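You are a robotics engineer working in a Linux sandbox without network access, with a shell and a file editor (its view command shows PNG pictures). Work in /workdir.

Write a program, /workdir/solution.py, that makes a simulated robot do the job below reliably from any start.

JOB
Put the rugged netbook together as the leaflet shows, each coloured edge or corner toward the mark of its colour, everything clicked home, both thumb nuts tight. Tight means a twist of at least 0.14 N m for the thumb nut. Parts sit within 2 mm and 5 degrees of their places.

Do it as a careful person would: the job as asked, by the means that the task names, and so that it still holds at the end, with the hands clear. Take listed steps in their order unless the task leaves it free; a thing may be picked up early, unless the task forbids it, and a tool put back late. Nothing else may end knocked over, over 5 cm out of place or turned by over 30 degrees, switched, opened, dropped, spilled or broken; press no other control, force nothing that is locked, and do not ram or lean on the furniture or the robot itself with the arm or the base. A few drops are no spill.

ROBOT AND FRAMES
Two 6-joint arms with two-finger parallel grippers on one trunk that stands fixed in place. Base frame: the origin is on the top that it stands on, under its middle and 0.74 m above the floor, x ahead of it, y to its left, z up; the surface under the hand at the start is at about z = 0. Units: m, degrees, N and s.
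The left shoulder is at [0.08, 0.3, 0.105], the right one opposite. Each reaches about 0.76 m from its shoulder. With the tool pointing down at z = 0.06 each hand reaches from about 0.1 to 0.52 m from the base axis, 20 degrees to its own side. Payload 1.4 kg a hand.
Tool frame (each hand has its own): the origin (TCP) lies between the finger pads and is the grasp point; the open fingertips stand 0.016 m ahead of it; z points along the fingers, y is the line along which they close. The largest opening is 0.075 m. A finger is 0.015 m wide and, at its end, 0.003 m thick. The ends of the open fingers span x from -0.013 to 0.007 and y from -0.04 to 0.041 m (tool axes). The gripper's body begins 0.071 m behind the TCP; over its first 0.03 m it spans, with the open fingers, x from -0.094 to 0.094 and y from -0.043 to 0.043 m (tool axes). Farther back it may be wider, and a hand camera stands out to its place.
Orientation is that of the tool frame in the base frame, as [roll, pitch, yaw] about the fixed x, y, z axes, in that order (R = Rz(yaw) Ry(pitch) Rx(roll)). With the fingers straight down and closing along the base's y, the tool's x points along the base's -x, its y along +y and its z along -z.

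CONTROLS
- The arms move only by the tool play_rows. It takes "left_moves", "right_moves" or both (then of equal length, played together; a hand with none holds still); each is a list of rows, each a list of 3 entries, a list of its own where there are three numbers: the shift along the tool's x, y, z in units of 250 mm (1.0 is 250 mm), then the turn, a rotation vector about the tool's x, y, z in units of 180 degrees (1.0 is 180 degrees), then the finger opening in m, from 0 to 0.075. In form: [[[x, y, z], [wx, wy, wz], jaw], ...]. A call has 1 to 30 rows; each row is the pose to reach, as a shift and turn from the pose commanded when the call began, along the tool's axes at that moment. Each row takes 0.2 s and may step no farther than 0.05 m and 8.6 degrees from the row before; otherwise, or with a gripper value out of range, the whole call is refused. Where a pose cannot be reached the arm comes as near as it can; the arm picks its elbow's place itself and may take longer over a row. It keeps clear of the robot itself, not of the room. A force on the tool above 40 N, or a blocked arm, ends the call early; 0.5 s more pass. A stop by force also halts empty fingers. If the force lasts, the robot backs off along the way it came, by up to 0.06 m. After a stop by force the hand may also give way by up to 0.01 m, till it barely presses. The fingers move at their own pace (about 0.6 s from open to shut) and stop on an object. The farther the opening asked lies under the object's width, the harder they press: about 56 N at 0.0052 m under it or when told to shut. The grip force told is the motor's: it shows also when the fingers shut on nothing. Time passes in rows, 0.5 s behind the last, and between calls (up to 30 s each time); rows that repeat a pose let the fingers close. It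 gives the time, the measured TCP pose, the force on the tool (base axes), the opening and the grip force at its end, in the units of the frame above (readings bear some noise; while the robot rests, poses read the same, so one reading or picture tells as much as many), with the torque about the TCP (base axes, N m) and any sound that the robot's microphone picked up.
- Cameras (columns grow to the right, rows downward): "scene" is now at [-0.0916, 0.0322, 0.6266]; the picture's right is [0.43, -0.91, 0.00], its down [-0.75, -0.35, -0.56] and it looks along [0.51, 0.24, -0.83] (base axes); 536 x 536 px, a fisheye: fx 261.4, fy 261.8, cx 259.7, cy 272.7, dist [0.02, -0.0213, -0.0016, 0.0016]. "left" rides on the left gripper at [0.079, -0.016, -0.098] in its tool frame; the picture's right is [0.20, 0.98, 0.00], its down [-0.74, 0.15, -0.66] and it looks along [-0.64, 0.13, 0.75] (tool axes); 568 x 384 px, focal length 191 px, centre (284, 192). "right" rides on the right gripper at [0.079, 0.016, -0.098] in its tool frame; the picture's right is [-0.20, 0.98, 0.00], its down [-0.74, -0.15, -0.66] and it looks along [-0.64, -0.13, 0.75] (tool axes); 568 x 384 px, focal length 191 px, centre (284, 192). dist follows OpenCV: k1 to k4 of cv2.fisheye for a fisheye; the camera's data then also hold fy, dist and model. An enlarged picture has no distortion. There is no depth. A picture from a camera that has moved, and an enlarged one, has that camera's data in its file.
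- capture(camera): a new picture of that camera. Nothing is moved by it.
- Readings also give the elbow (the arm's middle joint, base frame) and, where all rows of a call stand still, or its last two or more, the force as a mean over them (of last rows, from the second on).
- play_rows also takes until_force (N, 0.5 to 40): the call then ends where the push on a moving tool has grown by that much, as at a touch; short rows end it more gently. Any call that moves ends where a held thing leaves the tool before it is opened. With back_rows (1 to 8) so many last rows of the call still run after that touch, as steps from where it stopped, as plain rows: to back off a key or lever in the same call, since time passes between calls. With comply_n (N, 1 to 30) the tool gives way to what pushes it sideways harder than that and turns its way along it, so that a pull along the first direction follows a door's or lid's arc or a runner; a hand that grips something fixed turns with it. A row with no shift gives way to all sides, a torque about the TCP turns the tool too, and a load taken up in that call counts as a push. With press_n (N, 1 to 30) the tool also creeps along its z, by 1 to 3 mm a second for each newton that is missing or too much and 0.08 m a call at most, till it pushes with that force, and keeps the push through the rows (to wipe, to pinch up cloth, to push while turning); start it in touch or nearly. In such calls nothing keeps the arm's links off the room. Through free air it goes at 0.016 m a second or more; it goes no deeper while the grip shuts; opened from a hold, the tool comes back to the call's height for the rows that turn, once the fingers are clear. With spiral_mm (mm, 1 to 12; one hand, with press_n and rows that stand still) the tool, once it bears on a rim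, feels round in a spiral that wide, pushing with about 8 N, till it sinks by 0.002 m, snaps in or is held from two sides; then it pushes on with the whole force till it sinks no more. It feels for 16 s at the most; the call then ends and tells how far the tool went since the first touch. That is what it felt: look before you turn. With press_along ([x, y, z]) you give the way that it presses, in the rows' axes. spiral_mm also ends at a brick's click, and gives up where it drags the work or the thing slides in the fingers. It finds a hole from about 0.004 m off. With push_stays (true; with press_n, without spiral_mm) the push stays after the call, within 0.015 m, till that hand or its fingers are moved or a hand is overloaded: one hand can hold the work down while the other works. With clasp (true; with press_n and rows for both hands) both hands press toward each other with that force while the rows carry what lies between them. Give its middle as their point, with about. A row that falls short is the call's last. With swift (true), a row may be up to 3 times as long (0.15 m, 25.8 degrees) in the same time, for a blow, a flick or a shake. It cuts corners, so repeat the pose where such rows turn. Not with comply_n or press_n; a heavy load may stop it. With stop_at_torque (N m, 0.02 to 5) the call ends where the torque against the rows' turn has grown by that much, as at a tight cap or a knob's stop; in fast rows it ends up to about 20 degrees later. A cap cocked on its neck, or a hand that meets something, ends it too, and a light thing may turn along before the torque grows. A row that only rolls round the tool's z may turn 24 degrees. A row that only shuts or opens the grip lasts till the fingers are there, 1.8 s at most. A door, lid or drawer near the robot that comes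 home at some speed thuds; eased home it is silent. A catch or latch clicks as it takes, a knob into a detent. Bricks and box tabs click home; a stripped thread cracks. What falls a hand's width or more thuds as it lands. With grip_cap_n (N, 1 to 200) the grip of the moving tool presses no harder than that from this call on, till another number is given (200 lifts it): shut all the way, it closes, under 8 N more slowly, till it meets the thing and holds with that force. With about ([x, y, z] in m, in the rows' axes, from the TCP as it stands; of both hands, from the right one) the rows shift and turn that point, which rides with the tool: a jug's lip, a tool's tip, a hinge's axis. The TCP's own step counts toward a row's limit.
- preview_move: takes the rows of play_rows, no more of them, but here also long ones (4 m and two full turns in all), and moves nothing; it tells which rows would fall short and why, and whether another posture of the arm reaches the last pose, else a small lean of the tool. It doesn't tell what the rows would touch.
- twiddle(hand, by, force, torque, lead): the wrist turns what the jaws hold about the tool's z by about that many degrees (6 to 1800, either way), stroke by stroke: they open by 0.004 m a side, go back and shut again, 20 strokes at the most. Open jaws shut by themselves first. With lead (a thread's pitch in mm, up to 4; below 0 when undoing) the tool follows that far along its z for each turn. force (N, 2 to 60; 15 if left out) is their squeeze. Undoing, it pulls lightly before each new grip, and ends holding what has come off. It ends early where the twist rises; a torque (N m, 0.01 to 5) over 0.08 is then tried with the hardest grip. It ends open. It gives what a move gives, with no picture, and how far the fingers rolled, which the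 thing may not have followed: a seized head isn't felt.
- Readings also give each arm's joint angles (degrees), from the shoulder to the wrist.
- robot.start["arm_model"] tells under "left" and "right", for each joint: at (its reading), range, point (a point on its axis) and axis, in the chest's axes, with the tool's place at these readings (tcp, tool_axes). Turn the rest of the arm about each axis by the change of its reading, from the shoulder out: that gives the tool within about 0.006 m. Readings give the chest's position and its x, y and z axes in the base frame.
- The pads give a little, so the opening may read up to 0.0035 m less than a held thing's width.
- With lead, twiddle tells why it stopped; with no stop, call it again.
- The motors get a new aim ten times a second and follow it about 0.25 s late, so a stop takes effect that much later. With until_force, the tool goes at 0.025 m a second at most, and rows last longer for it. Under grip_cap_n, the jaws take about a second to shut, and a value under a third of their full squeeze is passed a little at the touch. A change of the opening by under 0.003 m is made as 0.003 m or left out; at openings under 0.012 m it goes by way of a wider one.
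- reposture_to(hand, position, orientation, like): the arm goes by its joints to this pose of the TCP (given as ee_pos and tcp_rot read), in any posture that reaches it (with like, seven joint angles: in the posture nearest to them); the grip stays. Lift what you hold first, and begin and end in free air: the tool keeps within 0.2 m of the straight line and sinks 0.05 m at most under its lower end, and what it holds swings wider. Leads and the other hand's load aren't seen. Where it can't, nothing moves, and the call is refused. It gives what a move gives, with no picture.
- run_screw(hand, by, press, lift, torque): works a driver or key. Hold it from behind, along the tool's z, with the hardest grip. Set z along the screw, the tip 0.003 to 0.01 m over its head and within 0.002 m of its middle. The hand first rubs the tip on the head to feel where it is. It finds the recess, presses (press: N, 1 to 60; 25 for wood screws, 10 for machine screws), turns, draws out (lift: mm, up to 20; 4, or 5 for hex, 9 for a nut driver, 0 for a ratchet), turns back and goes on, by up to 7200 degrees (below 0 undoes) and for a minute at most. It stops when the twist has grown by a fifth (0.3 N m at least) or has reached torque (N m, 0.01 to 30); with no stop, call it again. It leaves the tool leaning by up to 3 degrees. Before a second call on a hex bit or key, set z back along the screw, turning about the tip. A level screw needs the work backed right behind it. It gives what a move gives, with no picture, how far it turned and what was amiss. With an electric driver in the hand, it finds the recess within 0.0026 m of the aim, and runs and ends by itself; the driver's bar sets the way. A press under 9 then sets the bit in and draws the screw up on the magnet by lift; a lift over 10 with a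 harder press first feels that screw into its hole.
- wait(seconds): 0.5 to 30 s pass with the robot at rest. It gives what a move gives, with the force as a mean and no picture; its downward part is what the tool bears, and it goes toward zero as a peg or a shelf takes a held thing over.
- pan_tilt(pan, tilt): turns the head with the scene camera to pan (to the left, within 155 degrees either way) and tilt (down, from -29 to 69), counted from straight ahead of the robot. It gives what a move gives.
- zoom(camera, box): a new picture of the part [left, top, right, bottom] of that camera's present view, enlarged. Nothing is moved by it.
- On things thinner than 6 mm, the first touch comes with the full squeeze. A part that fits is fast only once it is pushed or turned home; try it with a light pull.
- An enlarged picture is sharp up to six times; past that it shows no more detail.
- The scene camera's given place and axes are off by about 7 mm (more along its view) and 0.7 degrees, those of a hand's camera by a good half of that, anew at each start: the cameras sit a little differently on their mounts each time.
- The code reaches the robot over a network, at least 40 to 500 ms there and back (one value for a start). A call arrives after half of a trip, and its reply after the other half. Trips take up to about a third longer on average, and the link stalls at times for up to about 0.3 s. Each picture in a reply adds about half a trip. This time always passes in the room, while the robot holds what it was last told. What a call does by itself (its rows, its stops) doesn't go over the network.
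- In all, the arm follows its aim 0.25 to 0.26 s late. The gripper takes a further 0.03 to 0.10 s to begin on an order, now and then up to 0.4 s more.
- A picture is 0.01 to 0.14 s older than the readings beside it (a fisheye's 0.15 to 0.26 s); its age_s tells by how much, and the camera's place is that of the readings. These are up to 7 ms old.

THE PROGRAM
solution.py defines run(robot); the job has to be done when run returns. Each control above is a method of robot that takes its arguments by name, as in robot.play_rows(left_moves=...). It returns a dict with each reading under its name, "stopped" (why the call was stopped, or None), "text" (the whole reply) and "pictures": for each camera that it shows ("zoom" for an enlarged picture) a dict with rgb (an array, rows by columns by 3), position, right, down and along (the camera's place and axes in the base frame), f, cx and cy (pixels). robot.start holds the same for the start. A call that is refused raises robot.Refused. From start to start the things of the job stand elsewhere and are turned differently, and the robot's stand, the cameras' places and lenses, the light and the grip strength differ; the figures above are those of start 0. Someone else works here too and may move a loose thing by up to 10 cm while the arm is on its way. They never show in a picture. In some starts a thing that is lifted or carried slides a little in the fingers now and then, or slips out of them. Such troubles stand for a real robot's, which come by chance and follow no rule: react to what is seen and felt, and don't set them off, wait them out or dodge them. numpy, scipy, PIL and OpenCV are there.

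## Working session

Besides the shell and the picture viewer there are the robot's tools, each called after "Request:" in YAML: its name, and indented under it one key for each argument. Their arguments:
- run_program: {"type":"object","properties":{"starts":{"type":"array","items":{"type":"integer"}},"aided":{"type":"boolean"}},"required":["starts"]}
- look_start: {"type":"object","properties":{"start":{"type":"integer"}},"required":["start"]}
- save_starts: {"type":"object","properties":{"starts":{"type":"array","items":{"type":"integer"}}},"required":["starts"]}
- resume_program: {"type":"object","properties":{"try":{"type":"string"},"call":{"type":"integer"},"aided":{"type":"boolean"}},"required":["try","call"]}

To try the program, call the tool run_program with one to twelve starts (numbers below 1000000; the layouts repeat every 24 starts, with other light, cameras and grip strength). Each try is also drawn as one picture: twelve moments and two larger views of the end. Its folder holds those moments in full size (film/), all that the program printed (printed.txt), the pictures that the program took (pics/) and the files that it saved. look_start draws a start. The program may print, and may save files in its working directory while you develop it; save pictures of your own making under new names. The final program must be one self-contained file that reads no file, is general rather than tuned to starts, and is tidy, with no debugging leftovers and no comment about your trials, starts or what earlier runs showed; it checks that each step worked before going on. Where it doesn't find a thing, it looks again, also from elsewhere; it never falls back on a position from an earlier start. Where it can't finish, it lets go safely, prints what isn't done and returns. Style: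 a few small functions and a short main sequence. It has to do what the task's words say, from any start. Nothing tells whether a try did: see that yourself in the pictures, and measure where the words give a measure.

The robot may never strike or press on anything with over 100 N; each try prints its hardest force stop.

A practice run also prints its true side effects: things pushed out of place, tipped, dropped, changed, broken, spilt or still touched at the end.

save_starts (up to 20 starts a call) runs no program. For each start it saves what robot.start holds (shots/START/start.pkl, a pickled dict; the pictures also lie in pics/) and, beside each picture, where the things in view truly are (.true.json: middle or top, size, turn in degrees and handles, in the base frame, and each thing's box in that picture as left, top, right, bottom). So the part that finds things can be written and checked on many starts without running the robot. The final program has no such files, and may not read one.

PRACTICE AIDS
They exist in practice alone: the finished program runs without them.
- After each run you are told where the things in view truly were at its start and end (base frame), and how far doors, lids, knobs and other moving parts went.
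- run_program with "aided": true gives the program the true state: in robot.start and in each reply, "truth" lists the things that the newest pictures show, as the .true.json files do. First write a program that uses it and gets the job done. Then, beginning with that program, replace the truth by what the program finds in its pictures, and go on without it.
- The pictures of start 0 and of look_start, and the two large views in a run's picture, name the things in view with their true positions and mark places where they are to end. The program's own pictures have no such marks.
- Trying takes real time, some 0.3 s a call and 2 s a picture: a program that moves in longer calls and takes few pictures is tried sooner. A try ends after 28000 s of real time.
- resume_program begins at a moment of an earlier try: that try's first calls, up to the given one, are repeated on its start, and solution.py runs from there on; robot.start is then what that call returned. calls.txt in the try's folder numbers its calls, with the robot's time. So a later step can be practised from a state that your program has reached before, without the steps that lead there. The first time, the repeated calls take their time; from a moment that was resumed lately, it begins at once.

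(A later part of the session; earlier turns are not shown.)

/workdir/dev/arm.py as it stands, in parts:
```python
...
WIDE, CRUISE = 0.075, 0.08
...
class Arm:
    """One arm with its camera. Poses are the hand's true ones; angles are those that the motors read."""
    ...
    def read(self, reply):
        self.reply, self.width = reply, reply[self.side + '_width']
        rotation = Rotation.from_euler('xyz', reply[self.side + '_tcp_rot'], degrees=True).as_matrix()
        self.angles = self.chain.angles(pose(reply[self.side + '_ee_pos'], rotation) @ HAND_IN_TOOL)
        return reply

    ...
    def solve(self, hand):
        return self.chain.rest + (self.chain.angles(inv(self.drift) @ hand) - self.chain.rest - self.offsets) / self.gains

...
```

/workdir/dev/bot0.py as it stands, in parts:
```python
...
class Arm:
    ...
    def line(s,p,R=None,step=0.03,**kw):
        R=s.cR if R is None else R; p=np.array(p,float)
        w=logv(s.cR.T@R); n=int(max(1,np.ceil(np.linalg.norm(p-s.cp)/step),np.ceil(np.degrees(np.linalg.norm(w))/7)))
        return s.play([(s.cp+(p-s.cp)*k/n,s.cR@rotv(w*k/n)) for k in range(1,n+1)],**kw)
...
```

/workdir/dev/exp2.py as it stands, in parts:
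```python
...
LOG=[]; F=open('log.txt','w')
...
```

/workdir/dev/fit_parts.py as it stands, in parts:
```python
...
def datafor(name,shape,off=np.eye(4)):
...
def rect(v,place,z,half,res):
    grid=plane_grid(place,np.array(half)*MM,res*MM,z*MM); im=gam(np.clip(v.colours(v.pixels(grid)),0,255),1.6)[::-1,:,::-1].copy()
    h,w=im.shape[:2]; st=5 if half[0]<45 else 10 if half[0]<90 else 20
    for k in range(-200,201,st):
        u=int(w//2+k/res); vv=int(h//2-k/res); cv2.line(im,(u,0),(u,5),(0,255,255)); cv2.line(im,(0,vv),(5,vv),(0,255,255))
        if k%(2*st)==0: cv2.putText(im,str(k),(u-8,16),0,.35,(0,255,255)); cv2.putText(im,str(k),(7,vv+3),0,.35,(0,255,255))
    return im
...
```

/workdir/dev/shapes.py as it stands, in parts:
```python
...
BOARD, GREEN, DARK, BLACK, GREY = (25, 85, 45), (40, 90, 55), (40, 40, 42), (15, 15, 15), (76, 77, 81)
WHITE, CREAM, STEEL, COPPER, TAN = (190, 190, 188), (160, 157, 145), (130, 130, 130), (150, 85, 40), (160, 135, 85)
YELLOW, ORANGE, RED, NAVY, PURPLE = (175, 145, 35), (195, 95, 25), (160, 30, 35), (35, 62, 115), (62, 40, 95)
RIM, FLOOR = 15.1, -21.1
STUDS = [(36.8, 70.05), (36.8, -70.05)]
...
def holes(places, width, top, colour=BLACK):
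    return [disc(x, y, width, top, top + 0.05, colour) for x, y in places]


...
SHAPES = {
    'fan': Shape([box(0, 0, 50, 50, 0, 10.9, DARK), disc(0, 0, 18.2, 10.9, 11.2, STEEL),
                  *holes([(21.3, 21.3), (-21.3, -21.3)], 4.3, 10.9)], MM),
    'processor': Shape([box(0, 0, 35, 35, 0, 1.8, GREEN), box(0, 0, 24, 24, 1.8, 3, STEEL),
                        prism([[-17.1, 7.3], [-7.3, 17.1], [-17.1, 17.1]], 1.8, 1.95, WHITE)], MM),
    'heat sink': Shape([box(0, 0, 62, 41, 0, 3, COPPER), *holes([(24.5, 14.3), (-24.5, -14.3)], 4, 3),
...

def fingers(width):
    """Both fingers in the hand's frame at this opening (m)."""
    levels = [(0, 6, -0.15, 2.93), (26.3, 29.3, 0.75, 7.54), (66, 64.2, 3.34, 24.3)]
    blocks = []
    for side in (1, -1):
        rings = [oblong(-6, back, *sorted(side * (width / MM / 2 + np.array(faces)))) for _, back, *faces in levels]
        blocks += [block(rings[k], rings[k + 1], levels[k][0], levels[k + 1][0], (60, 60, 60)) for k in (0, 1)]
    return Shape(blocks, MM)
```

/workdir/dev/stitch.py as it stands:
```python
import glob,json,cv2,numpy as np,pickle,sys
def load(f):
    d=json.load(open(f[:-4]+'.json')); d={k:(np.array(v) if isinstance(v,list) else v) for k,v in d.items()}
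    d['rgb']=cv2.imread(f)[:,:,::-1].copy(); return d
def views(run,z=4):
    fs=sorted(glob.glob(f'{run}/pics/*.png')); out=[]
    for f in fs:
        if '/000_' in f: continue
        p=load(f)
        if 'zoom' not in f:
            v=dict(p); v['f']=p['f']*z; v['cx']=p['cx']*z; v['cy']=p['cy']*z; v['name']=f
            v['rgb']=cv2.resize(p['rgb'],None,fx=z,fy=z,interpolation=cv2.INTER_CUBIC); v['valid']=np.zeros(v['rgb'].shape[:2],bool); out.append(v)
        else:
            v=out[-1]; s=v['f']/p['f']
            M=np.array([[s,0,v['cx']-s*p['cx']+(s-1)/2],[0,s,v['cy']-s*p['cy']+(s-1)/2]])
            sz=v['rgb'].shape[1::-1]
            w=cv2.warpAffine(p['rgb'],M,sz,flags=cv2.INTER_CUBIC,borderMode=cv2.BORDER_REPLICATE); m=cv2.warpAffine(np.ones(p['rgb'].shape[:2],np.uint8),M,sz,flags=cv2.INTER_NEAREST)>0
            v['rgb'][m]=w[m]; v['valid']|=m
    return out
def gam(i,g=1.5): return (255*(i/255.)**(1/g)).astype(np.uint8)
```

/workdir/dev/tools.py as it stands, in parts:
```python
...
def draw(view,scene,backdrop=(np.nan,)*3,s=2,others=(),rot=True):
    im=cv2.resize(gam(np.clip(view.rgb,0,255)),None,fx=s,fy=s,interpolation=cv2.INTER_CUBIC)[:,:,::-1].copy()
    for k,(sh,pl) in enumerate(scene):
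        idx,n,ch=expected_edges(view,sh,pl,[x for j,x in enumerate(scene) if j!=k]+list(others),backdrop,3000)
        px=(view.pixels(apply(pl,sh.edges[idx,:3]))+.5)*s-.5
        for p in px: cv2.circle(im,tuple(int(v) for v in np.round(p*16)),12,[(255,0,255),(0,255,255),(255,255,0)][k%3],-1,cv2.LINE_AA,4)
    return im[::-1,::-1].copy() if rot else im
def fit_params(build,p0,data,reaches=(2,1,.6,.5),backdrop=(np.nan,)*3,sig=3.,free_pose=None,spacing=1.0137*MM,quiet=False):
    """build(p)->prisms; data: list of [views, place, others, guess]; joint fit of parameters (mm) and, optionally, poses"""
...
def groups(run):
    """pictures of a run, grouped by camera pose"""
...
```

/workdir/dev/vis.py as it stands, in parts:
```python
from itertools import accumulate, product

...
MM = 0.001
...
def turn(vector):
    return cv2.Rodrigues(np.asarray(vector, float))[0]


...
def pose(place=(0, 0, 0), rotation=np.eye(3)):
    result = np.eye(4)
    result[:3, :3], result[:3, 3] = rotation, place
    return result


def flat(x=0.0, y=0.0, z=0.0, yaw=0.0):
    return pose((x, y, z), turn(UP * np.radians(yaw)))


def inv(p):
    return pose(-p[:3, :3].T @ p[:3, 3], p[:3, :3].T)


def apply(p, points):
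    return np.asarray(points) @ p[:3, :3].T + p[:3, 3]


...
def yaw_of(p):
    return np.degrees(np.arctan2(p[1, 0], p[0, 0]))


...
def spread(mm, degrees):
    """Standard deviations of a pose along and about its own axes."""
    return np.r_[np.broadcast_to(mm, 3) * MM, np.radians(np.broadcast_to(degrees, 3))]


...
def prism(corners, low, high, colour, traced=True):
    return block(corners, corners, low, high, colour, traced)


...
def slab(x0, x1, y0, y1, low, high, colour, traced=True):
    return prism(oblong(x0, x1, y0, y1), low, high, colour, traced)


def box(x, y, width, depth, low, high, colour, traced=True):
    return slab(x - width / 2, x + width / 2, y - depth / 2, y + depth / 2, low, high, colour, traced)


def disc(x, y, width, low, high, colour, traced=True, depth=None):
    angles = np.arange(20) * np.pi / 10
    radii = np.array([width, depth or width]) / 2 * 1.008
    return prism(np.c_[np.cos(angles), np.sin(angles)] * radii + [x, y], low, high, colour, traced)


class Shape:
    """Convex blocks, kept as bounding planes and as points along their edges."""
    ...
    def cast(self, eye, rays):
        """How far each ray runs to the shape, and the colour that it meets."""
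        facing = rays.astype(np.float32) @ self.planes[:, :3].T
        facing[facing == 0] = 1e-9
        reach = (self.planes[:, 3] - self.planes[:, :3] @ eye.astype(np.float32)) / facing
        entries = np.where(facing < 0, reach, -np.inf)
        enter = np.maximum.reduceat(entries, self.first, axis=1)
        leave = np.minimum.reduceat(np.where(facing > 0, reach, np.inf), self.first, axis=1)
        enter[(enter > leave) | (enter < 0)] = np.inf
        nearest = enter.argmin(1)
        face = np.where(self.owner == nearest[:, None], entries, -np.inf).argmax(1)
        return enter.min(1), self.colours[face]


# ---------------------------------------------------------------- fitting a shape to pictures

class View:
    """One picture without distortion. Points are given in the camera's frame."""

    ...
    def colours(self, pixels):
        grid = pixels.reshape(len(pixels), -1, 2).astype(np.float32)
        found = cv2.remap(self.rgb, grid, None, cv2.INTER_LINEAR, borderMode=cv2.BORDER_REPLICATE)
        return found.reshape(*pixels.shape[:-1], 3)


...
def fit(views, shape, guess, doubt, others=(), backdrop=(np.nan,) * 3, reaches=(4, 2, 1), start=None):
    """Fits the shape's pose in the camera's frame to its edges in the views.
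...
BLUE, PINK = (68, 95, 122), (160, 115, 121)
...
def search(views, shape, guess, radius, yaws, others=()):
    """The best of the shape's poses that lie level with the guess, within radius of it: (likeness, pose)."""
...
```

View /workdir/tmp/m0.png

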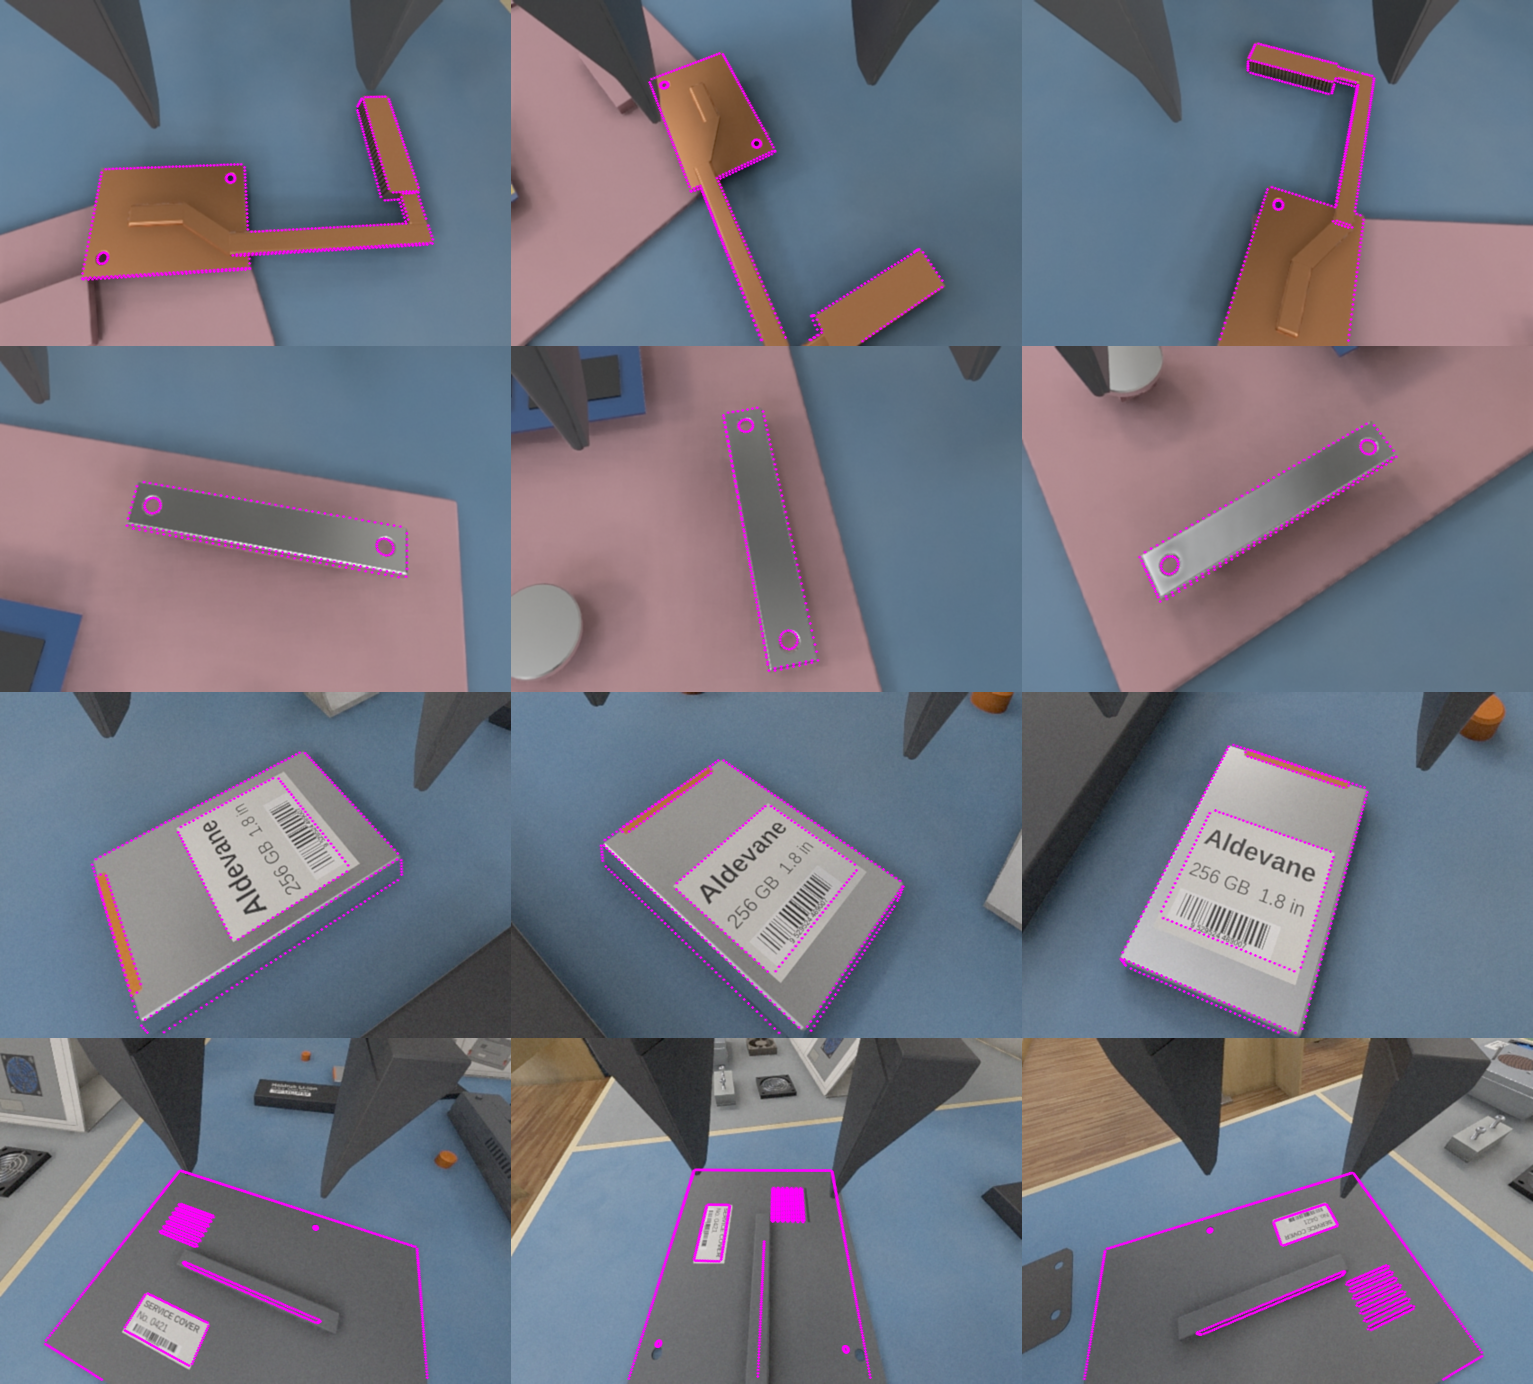

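```bash
cd /workdir; cat > dev/fit_cover.py <<'EOF'
from fit_parts import *
from shapes import SHAPES,holes
BLACK=(15,15,15)
b=lambda p:[box(0,0,250,p['d'],0,2,GREY),slab(p['x0'],p['x1'],p['y0'],p['y1'],2,2.1,WH),*holes([(36,68.5),(36,-68.5)],p['o'],2,BLUE)]
p0=dict(d=164,x0=-78.4,x1=-22,y0=-57,y1=-32,o=7)
d=datafor('cover',Shape(b(p0)))
for x,g in zip(d,[g for g,l in zip(G,LOG) if l[0]=='cover']): x[0]=g
for x in d: x[1]=fit(x[0],Shape(b(p0)),x[1],spread(8,3),backdrop=BLUE,reaches=(8,6,4,3,2,1))[0]
p=fit_params(b,p0,d,reaches=(3,2,1.5,1,.7,.7),backdrop=BLUE,sig=4.,free_pose=spread(8,3))
for x in d: print(np.round(apply(inv(x[1]),np.zeros(3))*1e3))
ims=[rect(x[0][-1],x[1],2,(130,87),.33) for x in d]+[rect(d[0][0][-1],d[0][1],12,(130,87),.33)]
cv2.imwrite('tmp/m0.png',np.vstack([np.hstack(ims[:2]),np.hstack(ims[2:])]))
b=lambda p:[box(0,0,54,p['d'],0,8.5,BLUE,False),box(0,0,54,p['d'],8.5,8.6,STEEL),slab(-p['lw']/2,p['lw']/2,p['l0'],p['l1'],8.6,8.7,WH),slab(-p['a'],p['a'],p['y0'],p['y1'],8.6,8.9,OR)]
p0=dict(d=78.3,l0=-32,l1=11.8,lw=44,a=20,y0=36.2,y1=39)
d=datafor('disk',Shape(b(p0)))
fit_params(b,p0,d,reaches=(2,1.5,1,.7,.7),backdrop=BLUE,sig=4.,free_pose=spread(8,3))
b=lambda p:[box(0,0,p['w'],p['d'],0,2.5,PINK,False),box(0,0,p['w'],p['d'],2.5,2.6,STEEL),*holes([(27.78,0),(-27.78,0)],p['hw'],2.6,PINK)]
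from shapes import PINK
p0=dict(w=65.6,d=10.5,hw=4.2)
d=datafor('clip',Shape(b(p0)))
fit_params(b,p0,d,reaches=(2,1.5,1,.7,.5),backdrop=PINK,sig=4.,free_pose=spread(8,3))
EOF
python dev/fit_cover.py
```

```text
cover like 0.94 share 0.61 [-1.  -1.4  4.4 -1.9  0.9  2.3]
cover like 0.89 share 0.79 [ 8.2 -3.7 10.5 -0.9 -1.   1.6]
cover like 0.90 share 0.68 [ 8.1 -0.3  6.3  1.6  1.2  0.4]
d=164.20(±0.2) x0=-78.51(±0.2) x1=-21.97(±0.2) y0=-58.28 y1=-31.93 o=4.14(±0.4) | share 0.95 n 4265
[ 21. -34. 205.]
[ 40.   8. 202.]
[  1.  37. 202.]
disk like 0.94 share 0.69 [ 2.2  6.1  0.6 -0.1 -3.   1.1]
disk like 0.95 share 0.85 [-7.8  0.2  4.9 -0.3  1.2  1.3]
disk like 0.92 share 0.85 [-4.7 -5.1  5.8 -0.7  1.3  1.3]
d=78.21(±0.3) l0=-28.37 l1=11.81 lw=44.18 a=20.03(±0.2) y0=36.15 y1=39.01 | share 0.96 n 1503
clip like 0.83 share 0.90 [-2.8  1.7  0.9 -1.7 -0.2  0.6]
clip like 0.85 share 0.77 [-0.8  0.7 -0.1 -0.1  0.5  1. ]
clip like 0.88 share 0.71 [ 1.4  3.9 -0.8  0.7  0.4  0.9]
w=65.79(±0.3) d=10.83 hw=3.84(±0.2) | share 0.87 n 564
```

View /workdir/tmp/m0.png

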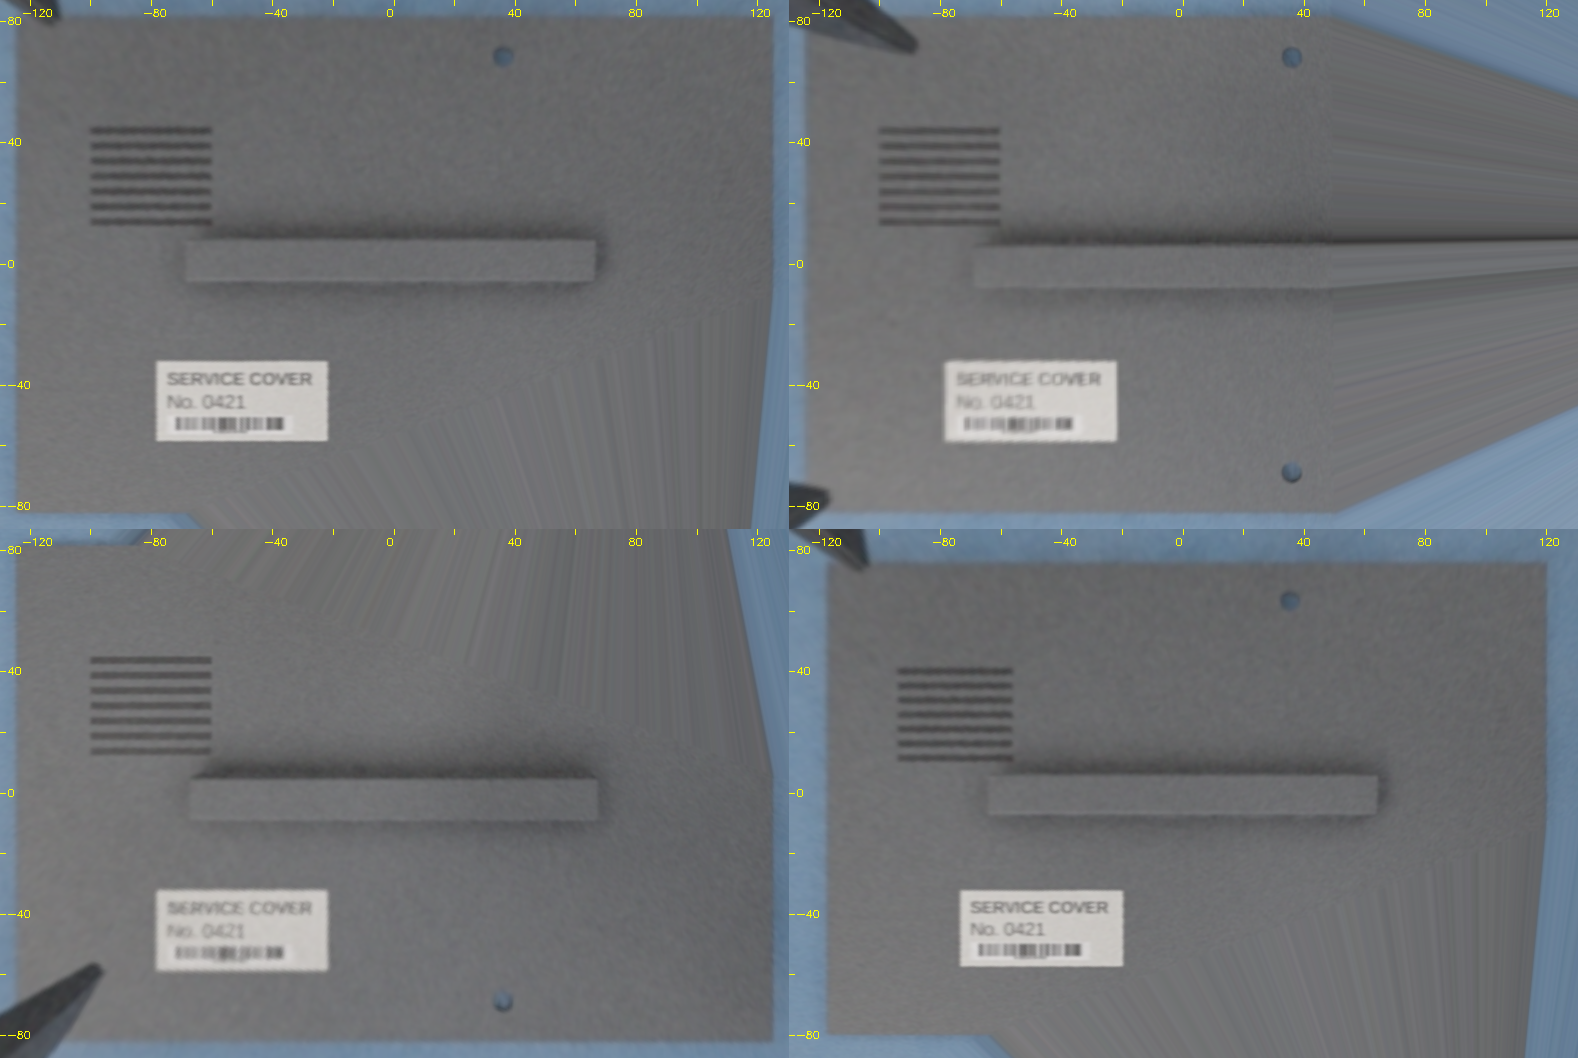

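```bash
cd /workdir; cp dev/shapes.py dev/shapes_old.py; python - <<'EOF'
s=open('dev/shapes.py').read()
a=s.index('RIM, FLOOR ='); b=s.index('def fingers')
new='''RIM, FLOOR = 14.8, -20.6
STUDS = [(36, 68.5), (36, -68.5)]
PEGS = [(-137, -66.5), (-137, 117.4), (137, -66.5), (137, 117.4)]


def holes(places, width, top, colour=BLACK):
    return [disc(x, y, width, top, top + 0.05, colour) for x, y in places]


def brackets(x, y, width, depth, leg):
    """The four corner brackets round a seat."""
    corners = [(x + i * (width / 2 + 3), y + j * (depth / 2 + 3), i, j) for i, j in product((1, -1), repeat=2)]
    return [slab(*sorted([u, u - i * a]), *sorted([v, v - j * b]), 0, 4.7, DARK, False)
            for u, v, i, j in corners for a, b in ((leg + 2.5, 2.5), (2.5, leg + 2.5))]


def pins(x, y, dx, dy, top):
    return [box(x + k * dx, y + k * dy, 2.6, 2.6, 0, top, STEEL, False) for k in (1, -1)]


NETBOOK = Shape([
    slab(-127, 127, -80, 80, FLOOR, 0, BOARD, False), slab(-103.5, 103.5, 83.25, 132.65, FLOOR, -3, GREY),
    slab(-149.4, -122.2, -82.4, 132.65, FLOOR, RIM, GREY), slab(122.2, 149.4, -82.4, 132.65, FLOOR, RIM, GREY),
    slab(-122.2, 122.2, -82.4, -77.65, FLOOR, RIM, GREY), slab(-122.2, 122.2, 77.6, 83.25, FLOOR, RIM, GREY),
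    slab(-122.2, -103.5, 83.25, 132.65, FLOOR, RIM, GREY), slab(103.5, 122.2, 83.25, 132.65, FLOOR, RIM, GREY),
    slab(126, 146.15, -4.6, 55.65, RIM, RIM + 0.15, WHITE), slab(46.85, 79.05, 78.55, 83.75, RIM, RIM + 0.3, ORANGE),
    box(-16.05, 45.5, 32.9, 32.9, 0, 2, TAN), prism([[-45.15, 63.3], [-33.75, 74.65], [-45.15, 74.65]], 0, 0.2, WHITE),
    box(80, 50.55, 34.15, 5, 0, 0.55, ORANGE), box(105.55, 65.5, 6, 10, 0, 0.55, RED), disc(33, 38.5, 16, 0, 2.45, DARK),
    box(-4.05, 11.7, 56, 4, 0, 2, YELLOW), box(-4.05, -1.45, 60, 22.2, 0, 1.95, DARK),
    box(-4.05, -32.35, 56, 4, 0, 2, YELLOW), box(-4.05, -45.5, 60, 22.2, 0, 1.95, DARK),
    box(-80.1, -13.95, 20, 4, 0, 2, YELLOW), box(-80.1, -26.5, 23.9, 21.1, 0, 1.95, DARK),
    *[box(x, y, side, side, 0, 0.9, DARK)
      for x, y, side in [(-95, 65.5, 9.9), (60, 61.5, 8.9), (-50.1, -22.5, 7.9), (42, -14.5, 11.9)]],
    *[disc(x, y, 12, 0, 15, GREY) for x, y in STUDS], *[disc(x, y, 5, 15, 25, (160,) * 3) for x, y in STUDS],
    *[disc(x, y, 6.85, RIM, 18.4, (55,) * 3) for x, y in PEGS],
    *brackets(-16.05, 45.5, 35, 35, 4.1), *brackets(-4.05, -1.5, 67.6, 30, 5), *brackets(-4.05, -45.5, 67.6, 30, 5),
    *brackets(-80.1, -26.5, 30, 26.8, 4), *brackets(80, 9.5, 54, 78.5, 9.8), *brackets(92, 65.5, 14, 16, 2.5),
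    *pins(-77.9, 19.5, 21, 21, 7), *pins(-16.05, 45.5, 24, 14, 14.4), *pins(-78, -55.5, 24, 0, 8),
    *pins(78, -55.5, 24, 0, 8)], 2 * MM)

SHAPES = {
    'fan': Shape([box(0, 0, 50, 50, 0, 10.7, DARK), disc(0, 0, 18.2, 10.7, 11, STEEL),
                  *holes([(21, 21), (-21, -21)], 4.2, 10.7)], MM),
    'processor': Shape([box(0, 0, 35, 35, 0, 1.8, GREEN), box(0, 0, 24, 24, 1.8, 3, STEEL),
                        prism([[-17.1, 7.3], [-7.3, 17.1], [-17.1, 17.1]], 1.8, 1.95, WHITE)], MM),
    'heat sink': Shape([box(0, 0, 60.4, 40.2, 0, 3, COPPER), *holes([(24, 14), (-24, -14)], 3.8, 3),
                        slab(-5, 15, -3.8, 3.8, 3, 6, COPPER, False), slab(-102.7, -24, 8.3, 15.85, 3, 6, COPPER),
                        slab(-102.7, -95.2, -3.5, 8.3, 3, 6, COPPER), slab(-102.8, -89.9, -50, -3.5, -2.3, 8, COPPER)]),
    'clip': Shape([box(0, 0, 65.8, 10.8, 0, 2.5, BLUE, False), box(0, 0, 65.8, 10.8, 2.5, 2.6, STEEL),
                   *holes([(27.8, 0), (-27.8, 0)], 3.9, 2.6, BLUE)], MM),
    'coin cell': Shape([disc(0, 0, 20, 0, 3.1, BLUE, False), disc(0, 0, 20, 3.1, 3.2, STEEL)], MM),
    'wireless card': Shape([box(0, 0, 30, 26.9, 0, 1.3, PURPLE), slab(-13.1, 13.1, 9.1, 13.4, 1.3, 1.45, YELLOW),
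                            box(0, -2, 24, 18, 1.3, 3.2, STEEL), box(0, -2, 20.1, 13.1, 3.2, 3.3, WHITE)], MM),
    'memory': Shape([box(0, 0, 67.8, 29.9, 0, 1.4, NAVY), slab(-31.3, 31.3, 11.05, 14.85, 1.4, 1.55, YELLOW),
                     *[box(x, -1.7, 11.1, 14.1, 1.4, 2.8, DARK) for x in (-22.2, -8.05, 8.05, 22.2)],
                     box(-15.1, -1.7, 24.3, 10.3, 2.8, 2.9, WHITE)], MM),
    'speaker': Shape([box(0, 0, 56, 15.8, 0, 12, DARK), disc(0, 0, 29, 12, 12.2, STEEL, depth=11.2),
                      *holes([(24, 0), (-24, 0)], 4.1, 12)], MM),
    'inlet': Shape([box(0, 0, 13.8, 16, 0, 12, CREAM), slab(2.75, 6.85, -7.3, 7.3, 12, 12.1, RED)], 0.7 * MM),
    'disk': Shape([box(0, 0, 54, 78.3, 0, 8.4, BLUE, False), box(0, 0, 54, 78.3, 8.4, 8.5, STEEL),
                   slab(-22.1, 22.1, -28.4, 11.8, 8.5, 8.6, WHITE), slab(-20, 20, 36.15, 39, 8.5, 8.8, ORANGE)]),
    'cover': Shape([box(0, 0, 250, 164.2, 0, 2, GREY), box(0, 0, 129, 13, 2, 12, GREY, False),
                    slab(-78.4, -22, -58.2, -31.9, 2, 2.1, WHITE), *holes(STUDS, 6.5, 2, BLUE),
                    *[box(-80.2, 29 + 5 * k, 40, 2.2, 2, 2.1, DARK, abs(k) == 3) for k in range(-3, 4)]], 2 * MM),
    'nut': Shape([disc(0, 0, 19.9, 0, 9, BLUE, False), disc(0, 0, 19.9, 9, 9.1, STEEL),
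                  *holes([(0, 0)], 5.65, 9.1, (40, 55, 70))], MM),
    'battery': Shape([box(0, 0, 206, 47.4, 0, 20, DARK), slab(-81, -20.7, -12.8, -4.9, 20, 20.1, WHITE),
                      slab(47.5, 80.9, -24, -21.2, 1, 20.3, ORANGE)], 2 * MM),
    'foot': Shape([disc(0, 0, 18, 0, 11.5, ORANGE), disc(0, 0, 15, 11.5, 13, ORANGE)], MM),
}


'''
open('dev/shapes.py','w').write(s[:a]+new+s[b:])
EOF
cat > dev/t_ov.py <<'EOF'
from tools import *
from shapes import *
import time
G=groups('runs/006_start0'); ims=[]
S=Shape([(*b[:3],True) for b in NETBOOK.blocks],MM)
for g in G[:8]:
    t=time.time(); _,p=search(g[:1],NETBOOK,inv(g[0].told)@flat(.283,.155,.021,-90),.05,range(-9,10,3))
    t1=time.time(); p,sh,_=fit(g,NETBOOK,p,spread(10,3),reaches=(10,8,6,4,2,1,1)); print(len(g),'%.2f'%sh,np.round((g[0].told@p)[:3,3],3),'%.1f %.1f'%(t1-t,time.time()-t1))
    if len(g)>1: ims.append(draw(g[1],[(S,p)],s=1.4))
ims=ims[:4]
cv2.imwrite('tmp/m0.png',np.vstack([np.hstack(ims[i:i+2]) for i in range(0,4,2)]))
EOF
python dev/t_ov.py
```

```text
7 0.88 [0.282 0.154 0.034] 1.0 1.8
7 0.90 [0.285 0.154 0.033] 1.0 1.4
7 0.26 [0.286 0.167 0.023] 1.0 1.5
7 0.89 [0.284 0.153 0.032] 1.0 1.5
7 0.91 [0.282 0.154 0.033] 1.0 1.5
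7 0.88 [0.292 0.155 0.031] 1.0 1.4
7 0.84 [0.29  0.156 0.032] 1.0 1.3
7 0.88 [0.283 0.149 0.031] 1.1 1.5
```

View /workdir/tmp/m0.png

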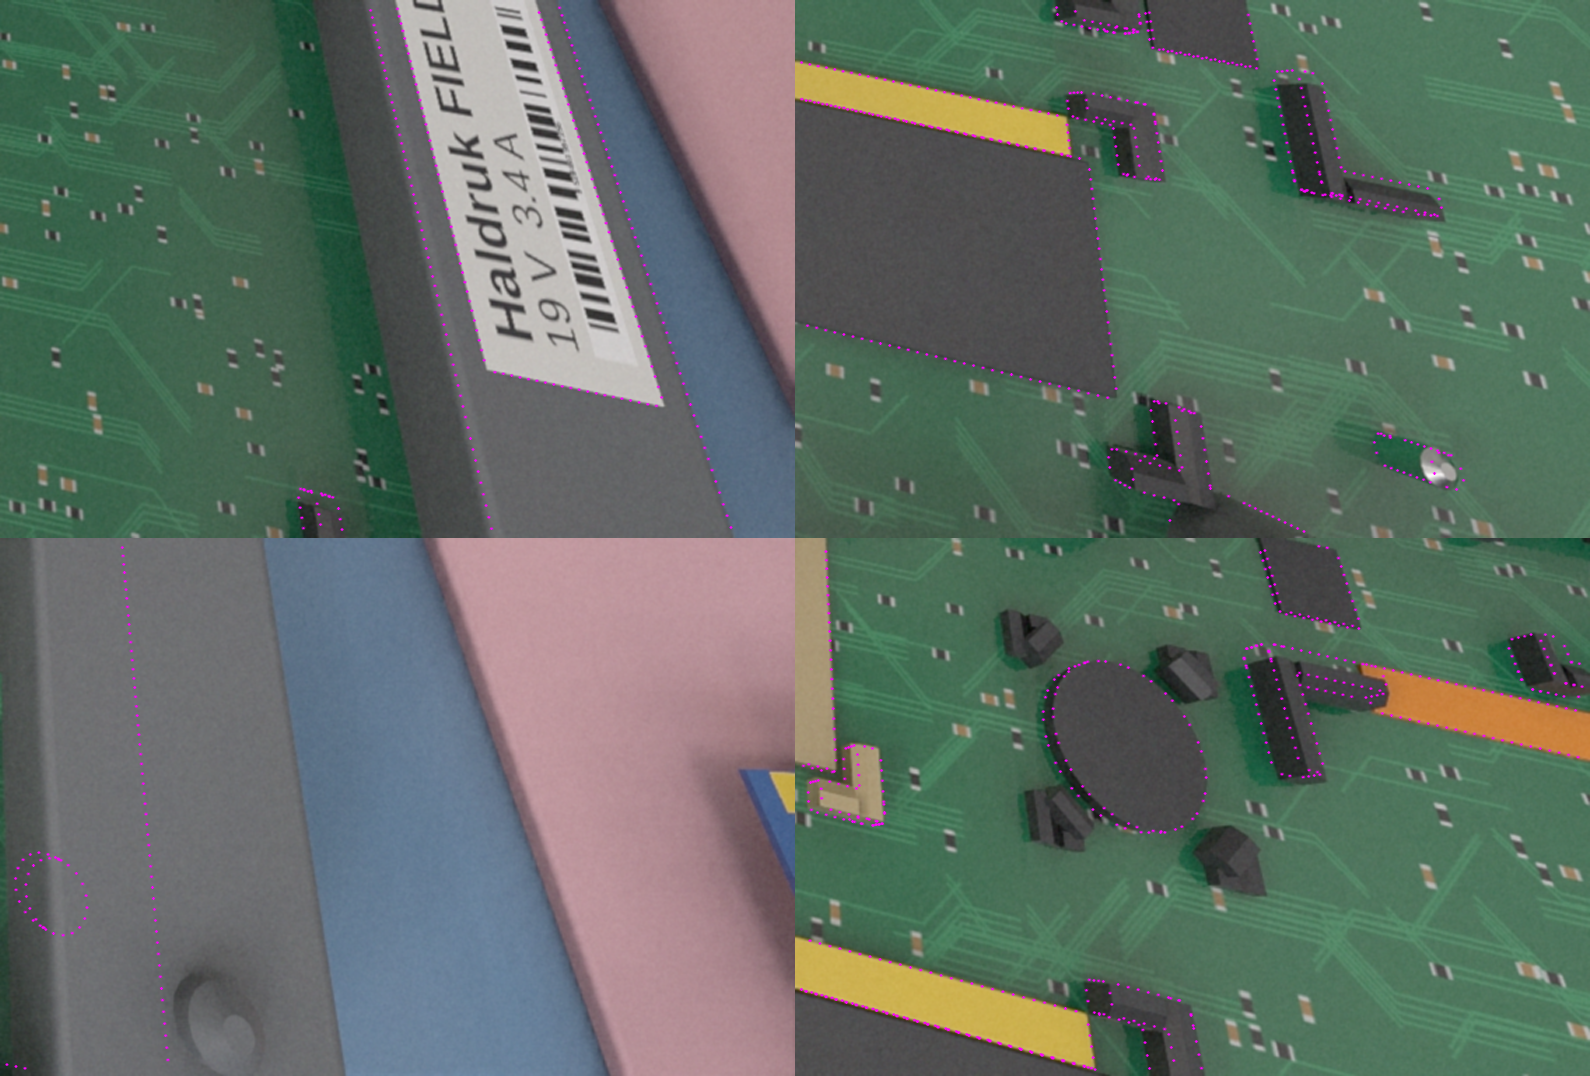

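```bash
cd /workdir
python - <<'EOF'
s=open('dev/vis.py').read()
s=s.replace('''        return enter.min(1), self.colours[face]
''','''        return enter.min(1), self.colours[face]

    def gap(self, points):
        """About how far the nearest of the points lies from the shape; below zero inside it."""
        beyond = points.astype(np.float32) @ self.planes[:, :3].T - self.planes[:, 3]
        return np.maximum.reduceat(beyond, self.first, axis=1).min()
''')
open('dev/vis.py','w').write(s)
s=open('dev/shapes.py').read()
s=s.replace('''def fingers(width):
    """Both fingers in the hand's frame at this opening (m)."""''','''@lru_cache(200)
def fingers(width):
    """Both fingers and the gripper's body in the hand's frame at this opening (m)."""''')
s=s.replace('''    blocks = []
    for side''','''    blocks = [box(0, 0, 188, 86, 87, 135, GREY, False)]
    for side''') if False else s
open('dev/shapes.py','w').write(s)
EOF
sed -i 's/^from itertools import accumulate, product/from functools import lru_cache\nfrom itertools import accumulate, product/' dev/vis.py
sed -i 's/Both fingers and the gripper.s body in/Both fingers in/' dev/shapes.py
python - <<'EOF'
import json,glob
for st in range(20):
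    T={}
    for f in glob.glob(f'/workdir/shots/{st}/pics/*.true.json'):
        for t in json.load(open(f))['things']: T[(t['name'],tuple(t['centre']))]=t
    names=[k[0] for k in T]
    from collections import Counter
    c=Counter(names); want={'processor':1,'blower fan':1,'copper heat sink':1,'slim disk':1,'charging inlet':1,'speaker':2,'service cover':1,'spring clip':1,'blue memory board':2,'wireless card':1,'coin cell':1,'netbook battery':1,'rubber foot':4,'thumb nut':2}
    print(st,{k:v-c[k] for k,v in want.items() if v!=c[k]},[k for k in c if k not in want])
EOF
ls /workdir/start0 /workdir/start0/pics /workdir/pics | head -30; cat /workdir/runs/012_start6/printed.txt | head
```

```text
0 {'rubber foot': 2, 'thumb nut': 2} []
1 {'rubber foot': 4} []
2 {'rubber foot': 4} []
3 {'rubber foot': 4} []
4 {'rubber foot': 4} []
5 {'rubber foot': 4} []
6 {'coin cell': 1, 'rubber foot': 3} []
7 {'rubber foot': 4} []
8 {'charging inlet': 1, 'rubber foot': 3} []
9 {'rubber foot': 4} []
10 {'rubber foot': 4} []
11 {'rubber foot': 4} []
12 {'rubber foot': 4} []
13 {'rubber foot': 4} []
14 {'rubber foot': 4} []
15 {'rubber foot': 3, 'thumb nut': 1} []
16 {'rubber foot': 4} []
17 {'rubber foot': 4} []
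18 {'blower fan': 1, 'charging inlet': 1, 'rubber foot': 2} []
19 {'rubber foot': 4} []
/workdir/pics:

/workdir/start0:
pics

/workdir/start0/pics:
000_left.json
000_left.png
000_right.json
000_right.png
000_scene.json
000_scene.png
```

```bash
cd /workdir; cat > dev/plan.py <<'EOF'
from arm import *


# ---------------------------------------------------------------- what goes where, and how it can be held

Kind = namedtuple('Kind', 'turns lever grips')
Seat = namedtuple('Seat', 'kind place entry')
Hold = namedtuple('Hold', 'strain arm hand grasp width')

# For each kind of part: how many turns leave it looking the same, how far out its guides lie (mm), and its grips as
# x and height of the fingertips, the turn of the closing line from the part's y, and the width between the fingers.
KINDS = {
    'fan': Kind(2, 30, [(0, 2.5, 0, 50), (0, 2.5, 90, 50)]),
    'processor': Kind(1, 18, [(0, -1.5, 0, 35), (0, -1.5, 90, 35)]),
    'heat sink': Kind(1, 28, [(-4, -1, 0, 40.2)]),
    'clip': Kind(2, 28, [(0, -1.5, 90, 65.8), (0, -1, 0, 10.8)]),
    'coin cell': Kind(24, 0, [(0, -0.3, 0, 20)]),
    'wireless card': Kind(1, 15, [(0, -1.5, 0, 26.9), (0, -1.5, 90, 30)]),
    'memory': Kind(1, 34, [(0, -1.5, 0, 29.9), (0, -1.5, 90, 67.8)]),
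    'speaker': Kind(2, 24, [(0, 3.5, 0, 15.8), (0, 3.5, 90, 56)]),
    'inlet': Kind(1, 8, [(0, 6.2, 90, 13.8)]),
    'disk': Kind(1, 39, [(0, 2, 90, 54)]),
    'cover': Kind(1, 70, [(0, 3.5, 0, 13)]),
    'nut': Kind(24, 0, [(0, 2.5, 0, 19.6)]),
    'battery': Kind(1, 60, [(0, 13.5, 0, 47.4)]),
    'foot': Kind(24, 0, [(0, 3.5, 0, 18)]),
}

# The leaflet's order: the kind, its place in the netbook (mm and degrees) and the height at which its guides begin.
SEATS = [Seat(kind, flat(x * MM, y * MM, z * MM, yaw), entry * MM) for kind, x, y, z, yaw, entry in [
    ('fan', -77.9, 19.5, 0, 0, 7), ('processor', -16.05, 45.5, 2, 0, 4.7), ('heat sink', -16.05, 45.5, 5, 0, 14.4),
    ('clip', -16.05, 45.5, 11, 30.26, 14.4), ('coin cell', 33, 38.5, 2.45, 0, 4.7),
    ('wireless card', -80.1, -26.5, 2, 0, 4.7), ('memory', -4.05, -1.5, 2, 0, 4.7), ('memory', -4.05, -45.5, 2, 0, 4.7),
    ('speaker', -78, -55.5, 0, 0, 8), ('speaker', 78, -55.5, 0, 0, 8), ('inlet', 92, 65.5, 0, 0, 4.7),
    ('disk', 80, 9.5, 0, 0, 4.7), ('cover', 0, 0, 15, 0, 25), *[('nut', x, y, 17, 0, 25) for x, y in STUDS],
    ('battery', 0, 108, -3, 0, 14.8), *[('foot', x, y, RIM, 0, 18.4) for x, y in PEGS]]]

GRIPPER = Shape([box(0, 0, 188, 86, 87, 135, GREY), box(-78, 0, 40, 70, 95, 140, GREY)], 12 * MM)
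LEANS = np.arange(-45, 46, 5)


def grasps(kind):
    """Hand poses in the part's frame with their widths: each grip from both sides, leaning about the closing line."""
    for (x, z, yaw, width), side, lean in product(KINDS[kind].grips, (0, 180), LEANS):
        corner = np.clip(lean / 25, -1, 1) * 5 * MM
        hand = flat(x * MM, 0, z * MM, yaw + side) @ pose(rotation=turn([0, np.radians(lean), 0])) @ flat(-corner)
        yield hand, width * MM, lean


def clearance(hand, opening, obstacles):
    """The least gap between the hand and the obstacles, which are (shape, pose) pairs."""
    own, gaps = fingers(round(opening, 3)), [0.01]
    points = np.r_[own.edges[own.edges[:, 2] < 0.03][::2, :3], own.corners, GRIPPER.edges[:, :3]]
    for shape, place in obstacles:
        relative = inv(place) @ hand
        if np.linalg.norm(relative[:2, 3]) < 0.16 + np.abs(shape.corners).max():
            gaps += [shape.gap(apply(relative, points)), own.gap(apply(inv(relative), shape.corners))]
    return min(gaps)


def holds(arms, kind, place, obstacles, spare, lift=0.0, among=None):
    """The easiest way for each arm and grasp to hold a part at this place, with the jaws opened by spare."""
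    found, turns = {}, KINDS[kind].turns
    places = np.array([place @ flat(yaw=360 * k / turns) for k in range(turns)])
    for arm, (number, (grasp, width, lean)) in product(arms, enumerate(grasps(kind))):
        if among is not None and (arm.side, number) not in among:
            continue
        hands = places @ grasp
        angles = arm.solve(hands)
        room = np.minimum(arm.chain.room(angles), arm.chain.room(arm.solve(flat(z=0.02) @ hands)))
        strains = 6 / np.maximum(room, 1) + (lean / 15) ** 2 + np.maximum(0.8 - angles[:, 2], 0) * 4
        for k in sorted(np.flatnonzero(room > 3), key=strains.__getitem__):
            gap = clearance(flat(z=lift) @ hands[k], min(width + spare, WIDE), obstacles)
            if gap > 0.2 * MM:
                found[arm.side, number] = Hold(strains[k] + MM / (gap + 0.3 * MM), arm, hands[k], grasp, width)
                break
    return found


def easiest(starts, ends):
    """The easiest pair of holds that share arm and grasp, or None."""
    pairs = [(starts[key], ends[key]) for key in starts if key in ends]
    return min(pairs, key=lambda pair: pair[0].strain + pair[1].strain, default=None)
EOF
sed -i 's/^from functools import lru_cache/from collections import namedtuple\nfrom functools import lru_cache/' dev/vis.py
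cat > dev/truth.py <<'EOF'
import sys; sys.path.insert(0,'/workdir/dev')
from shapes import *
import json,glob,pickle
NAMES={'processor':'processor','blower fan':'fan','copper heat sink':'heat sink','slim disk':'disk','charging inlet':'inlet','speaker':'speaker','service cover':'cover','spring clip':'clip','blue memory board':'memory','wireless card':'wireless card','coin cell':'coin cell','netbook battery':'battery','rubber foot':'foot','thumb nut':'nut'}
def convert(t):
    k=NAMES[t['name']]; c=t['centre']; z=max(t['foot_top_z'][0],0)
    P=flat(c[0],c[1],z,t['yaw'])
    if k=='clip': P=P@flat(yaw=30.26)
    if k=='heat sink': P=flat(c[0],c[1],max(c[2]-.003,0.),t['yaw'])@flat(.0363,.015)
    return k,P
def parts(st):
    T={}
    for f in glob.glob(f'/workdir/shots/{st%24}/pics/*.true.json'):
        for t in json.load(open(f))['things']: T[(t['name'],tuple(t['centre']))]=t
    return [convert(t) for t in T.values()]
class Fake:
    def __init__(s,st): s.start=pickle.load(open(f'/workdir/shots/{st}/start.pkl','rb'))
EOF
cat > dev/t_net.py <<'EOF'
from truth import *
from arm import *
np.set_printoptions(precision=3,suppress=True,linewidth=200)
out={}
for st in range(20):
    p=Fake(st).start['pictures']['scene']
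    K=np.array([[p['f'],0,p['cx']-.5],[0,p['fy'],p['cy']-.5],[0,0,1]]); K2=np.array([[500,0,499.5],[0,500,499.5],[0,0,1.]])
    m=cv2.fisheye.initUndistortRectifyMap(K,np.array(p['dist']),np.eye(3),K2,(1000,1000),cv2.CV_32FC1)
    v=View({**p,'rgb':cv2.remap(p['rgb'],*m,cv2.INTER_CUBIC),'f':500,'cx':500,'cy':500})
    sc,g=search([v],NETBOOK,inv(v.told)@flat(.29,.12,.0206,-90),.16,range(-12,13,2)); N=v.told@g; out[st]=N
    P=dict(parts(st)); 
    print(st,'%.2f'%sc,N[:2,3],round(yaw_of(N)),'cpu',P['processor'][:2,3],round(yaw_of(P['processor'])),*[(k[:4],np.round(apply(inv(P['processor']),Q[:3,3])[:2]*1e3).tolist(),round(yaw_of(inv(P['processor'])@Q))) for k,Q in parts(st) if k in('memory','clip','wireless card','coin cell') and st<3])
pickle.dump(out,open('/workdir/tmp/nets.pkl','wb'))
print(np.degrees(Arm(Fake(0),'left').chain.limits))
EOF
python dev/t_net.py
```

```text
0 0.86 [0.28 0.14] -90 cpu [ 0.176 -0.091] 7 ('clip', [17.0, -184.0], 0) ('memo', [67.0, -19.0], -90) ('memo', [67.0, -124.0], -90) ('wire', [1.0, -70.0], -90) ('coin', [1.0, -130.0], -90)
1 0.82 [0.245 0.195] -90 cpu [ 0.231 -0.007] -2 ('clip', [15.0, -186.0], 0) ('memo', [67.0, -21.0], -90) ('memo', [67.0, -126.0], -90) ('wire', [0.0, -70.0], -90) ('coin', [1.0, -130.0], -90)
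2 0.81 [0.24 0.21] -90 cpu [ 0.108 -0.031] 7 ('clip', [16.0, -185.0], 0) ('memo', [67.0, -20.0], -90) ('memo', [67.0, -125.0], -90) ('wire', [0.0, -71.0], -90) ('coin', [0.0, -130.0], -90)
3 0.85 [0.29  0.145] -90 cpu [ 0.216 -0.066] 4
4 0.83 [0.315 0.05 ] -90 cpu [ 0.245 -0.161] 2
5 0.81 [0.295 0.16 ] -92 cpu [ 0.187 -0.136] 16
6 0.83 [0.29 0.  ] -92 cpu [ 0.239 -0.215] 0
7 0.79 [0.24 0.2 ] -92 cpu [ 0.166 -0.014] 3
8 0.86 [0.295 0.155] -90 cpu [ 0.214 -0.066] -6
9 0.80 [0.245 0.2  ] -92 cpu [ 0.2   -0.032] 1
10 0.86 [0.295 0.15 ] -92 cpu [ 0.235 -0.053] -3
11 0.87 [0.3   0.145] -92 cpu [ 0.242 -0.057] -1
12 0.79 [0.25  0.205] -92 cpu [ 0.189 -0.015] 0
13 0.80 [0.255 0.185] -92 cpu [ 0.189 -0.015] 0
14 0.86 [0.295 0.15 ] -92 cpu [ 0.213 -0.083] 0
15 0.80 [0.285 0.055] -88 cpu [ 0.239 -0.165] 0
16 0.85 [0.295 0.145] -90 cpu [ 0.236 -0.083] 6
17 0.79 [0.24 0.19] -90 cpu [ 0.182 -0.02 ] -2
18 0.86 [0.29 0.15] -92 cpu [ 0.232 -0.052] -3
19 0.80 [0.24 0.19] -90 cpu [ 0.189 -0.015] 0
[[-172.987  -87.998  -11.769 -254.234  -88.001 -118.006]
 [ 148.013  118.002  161.231  -78.234   87.999  117.994]]
```

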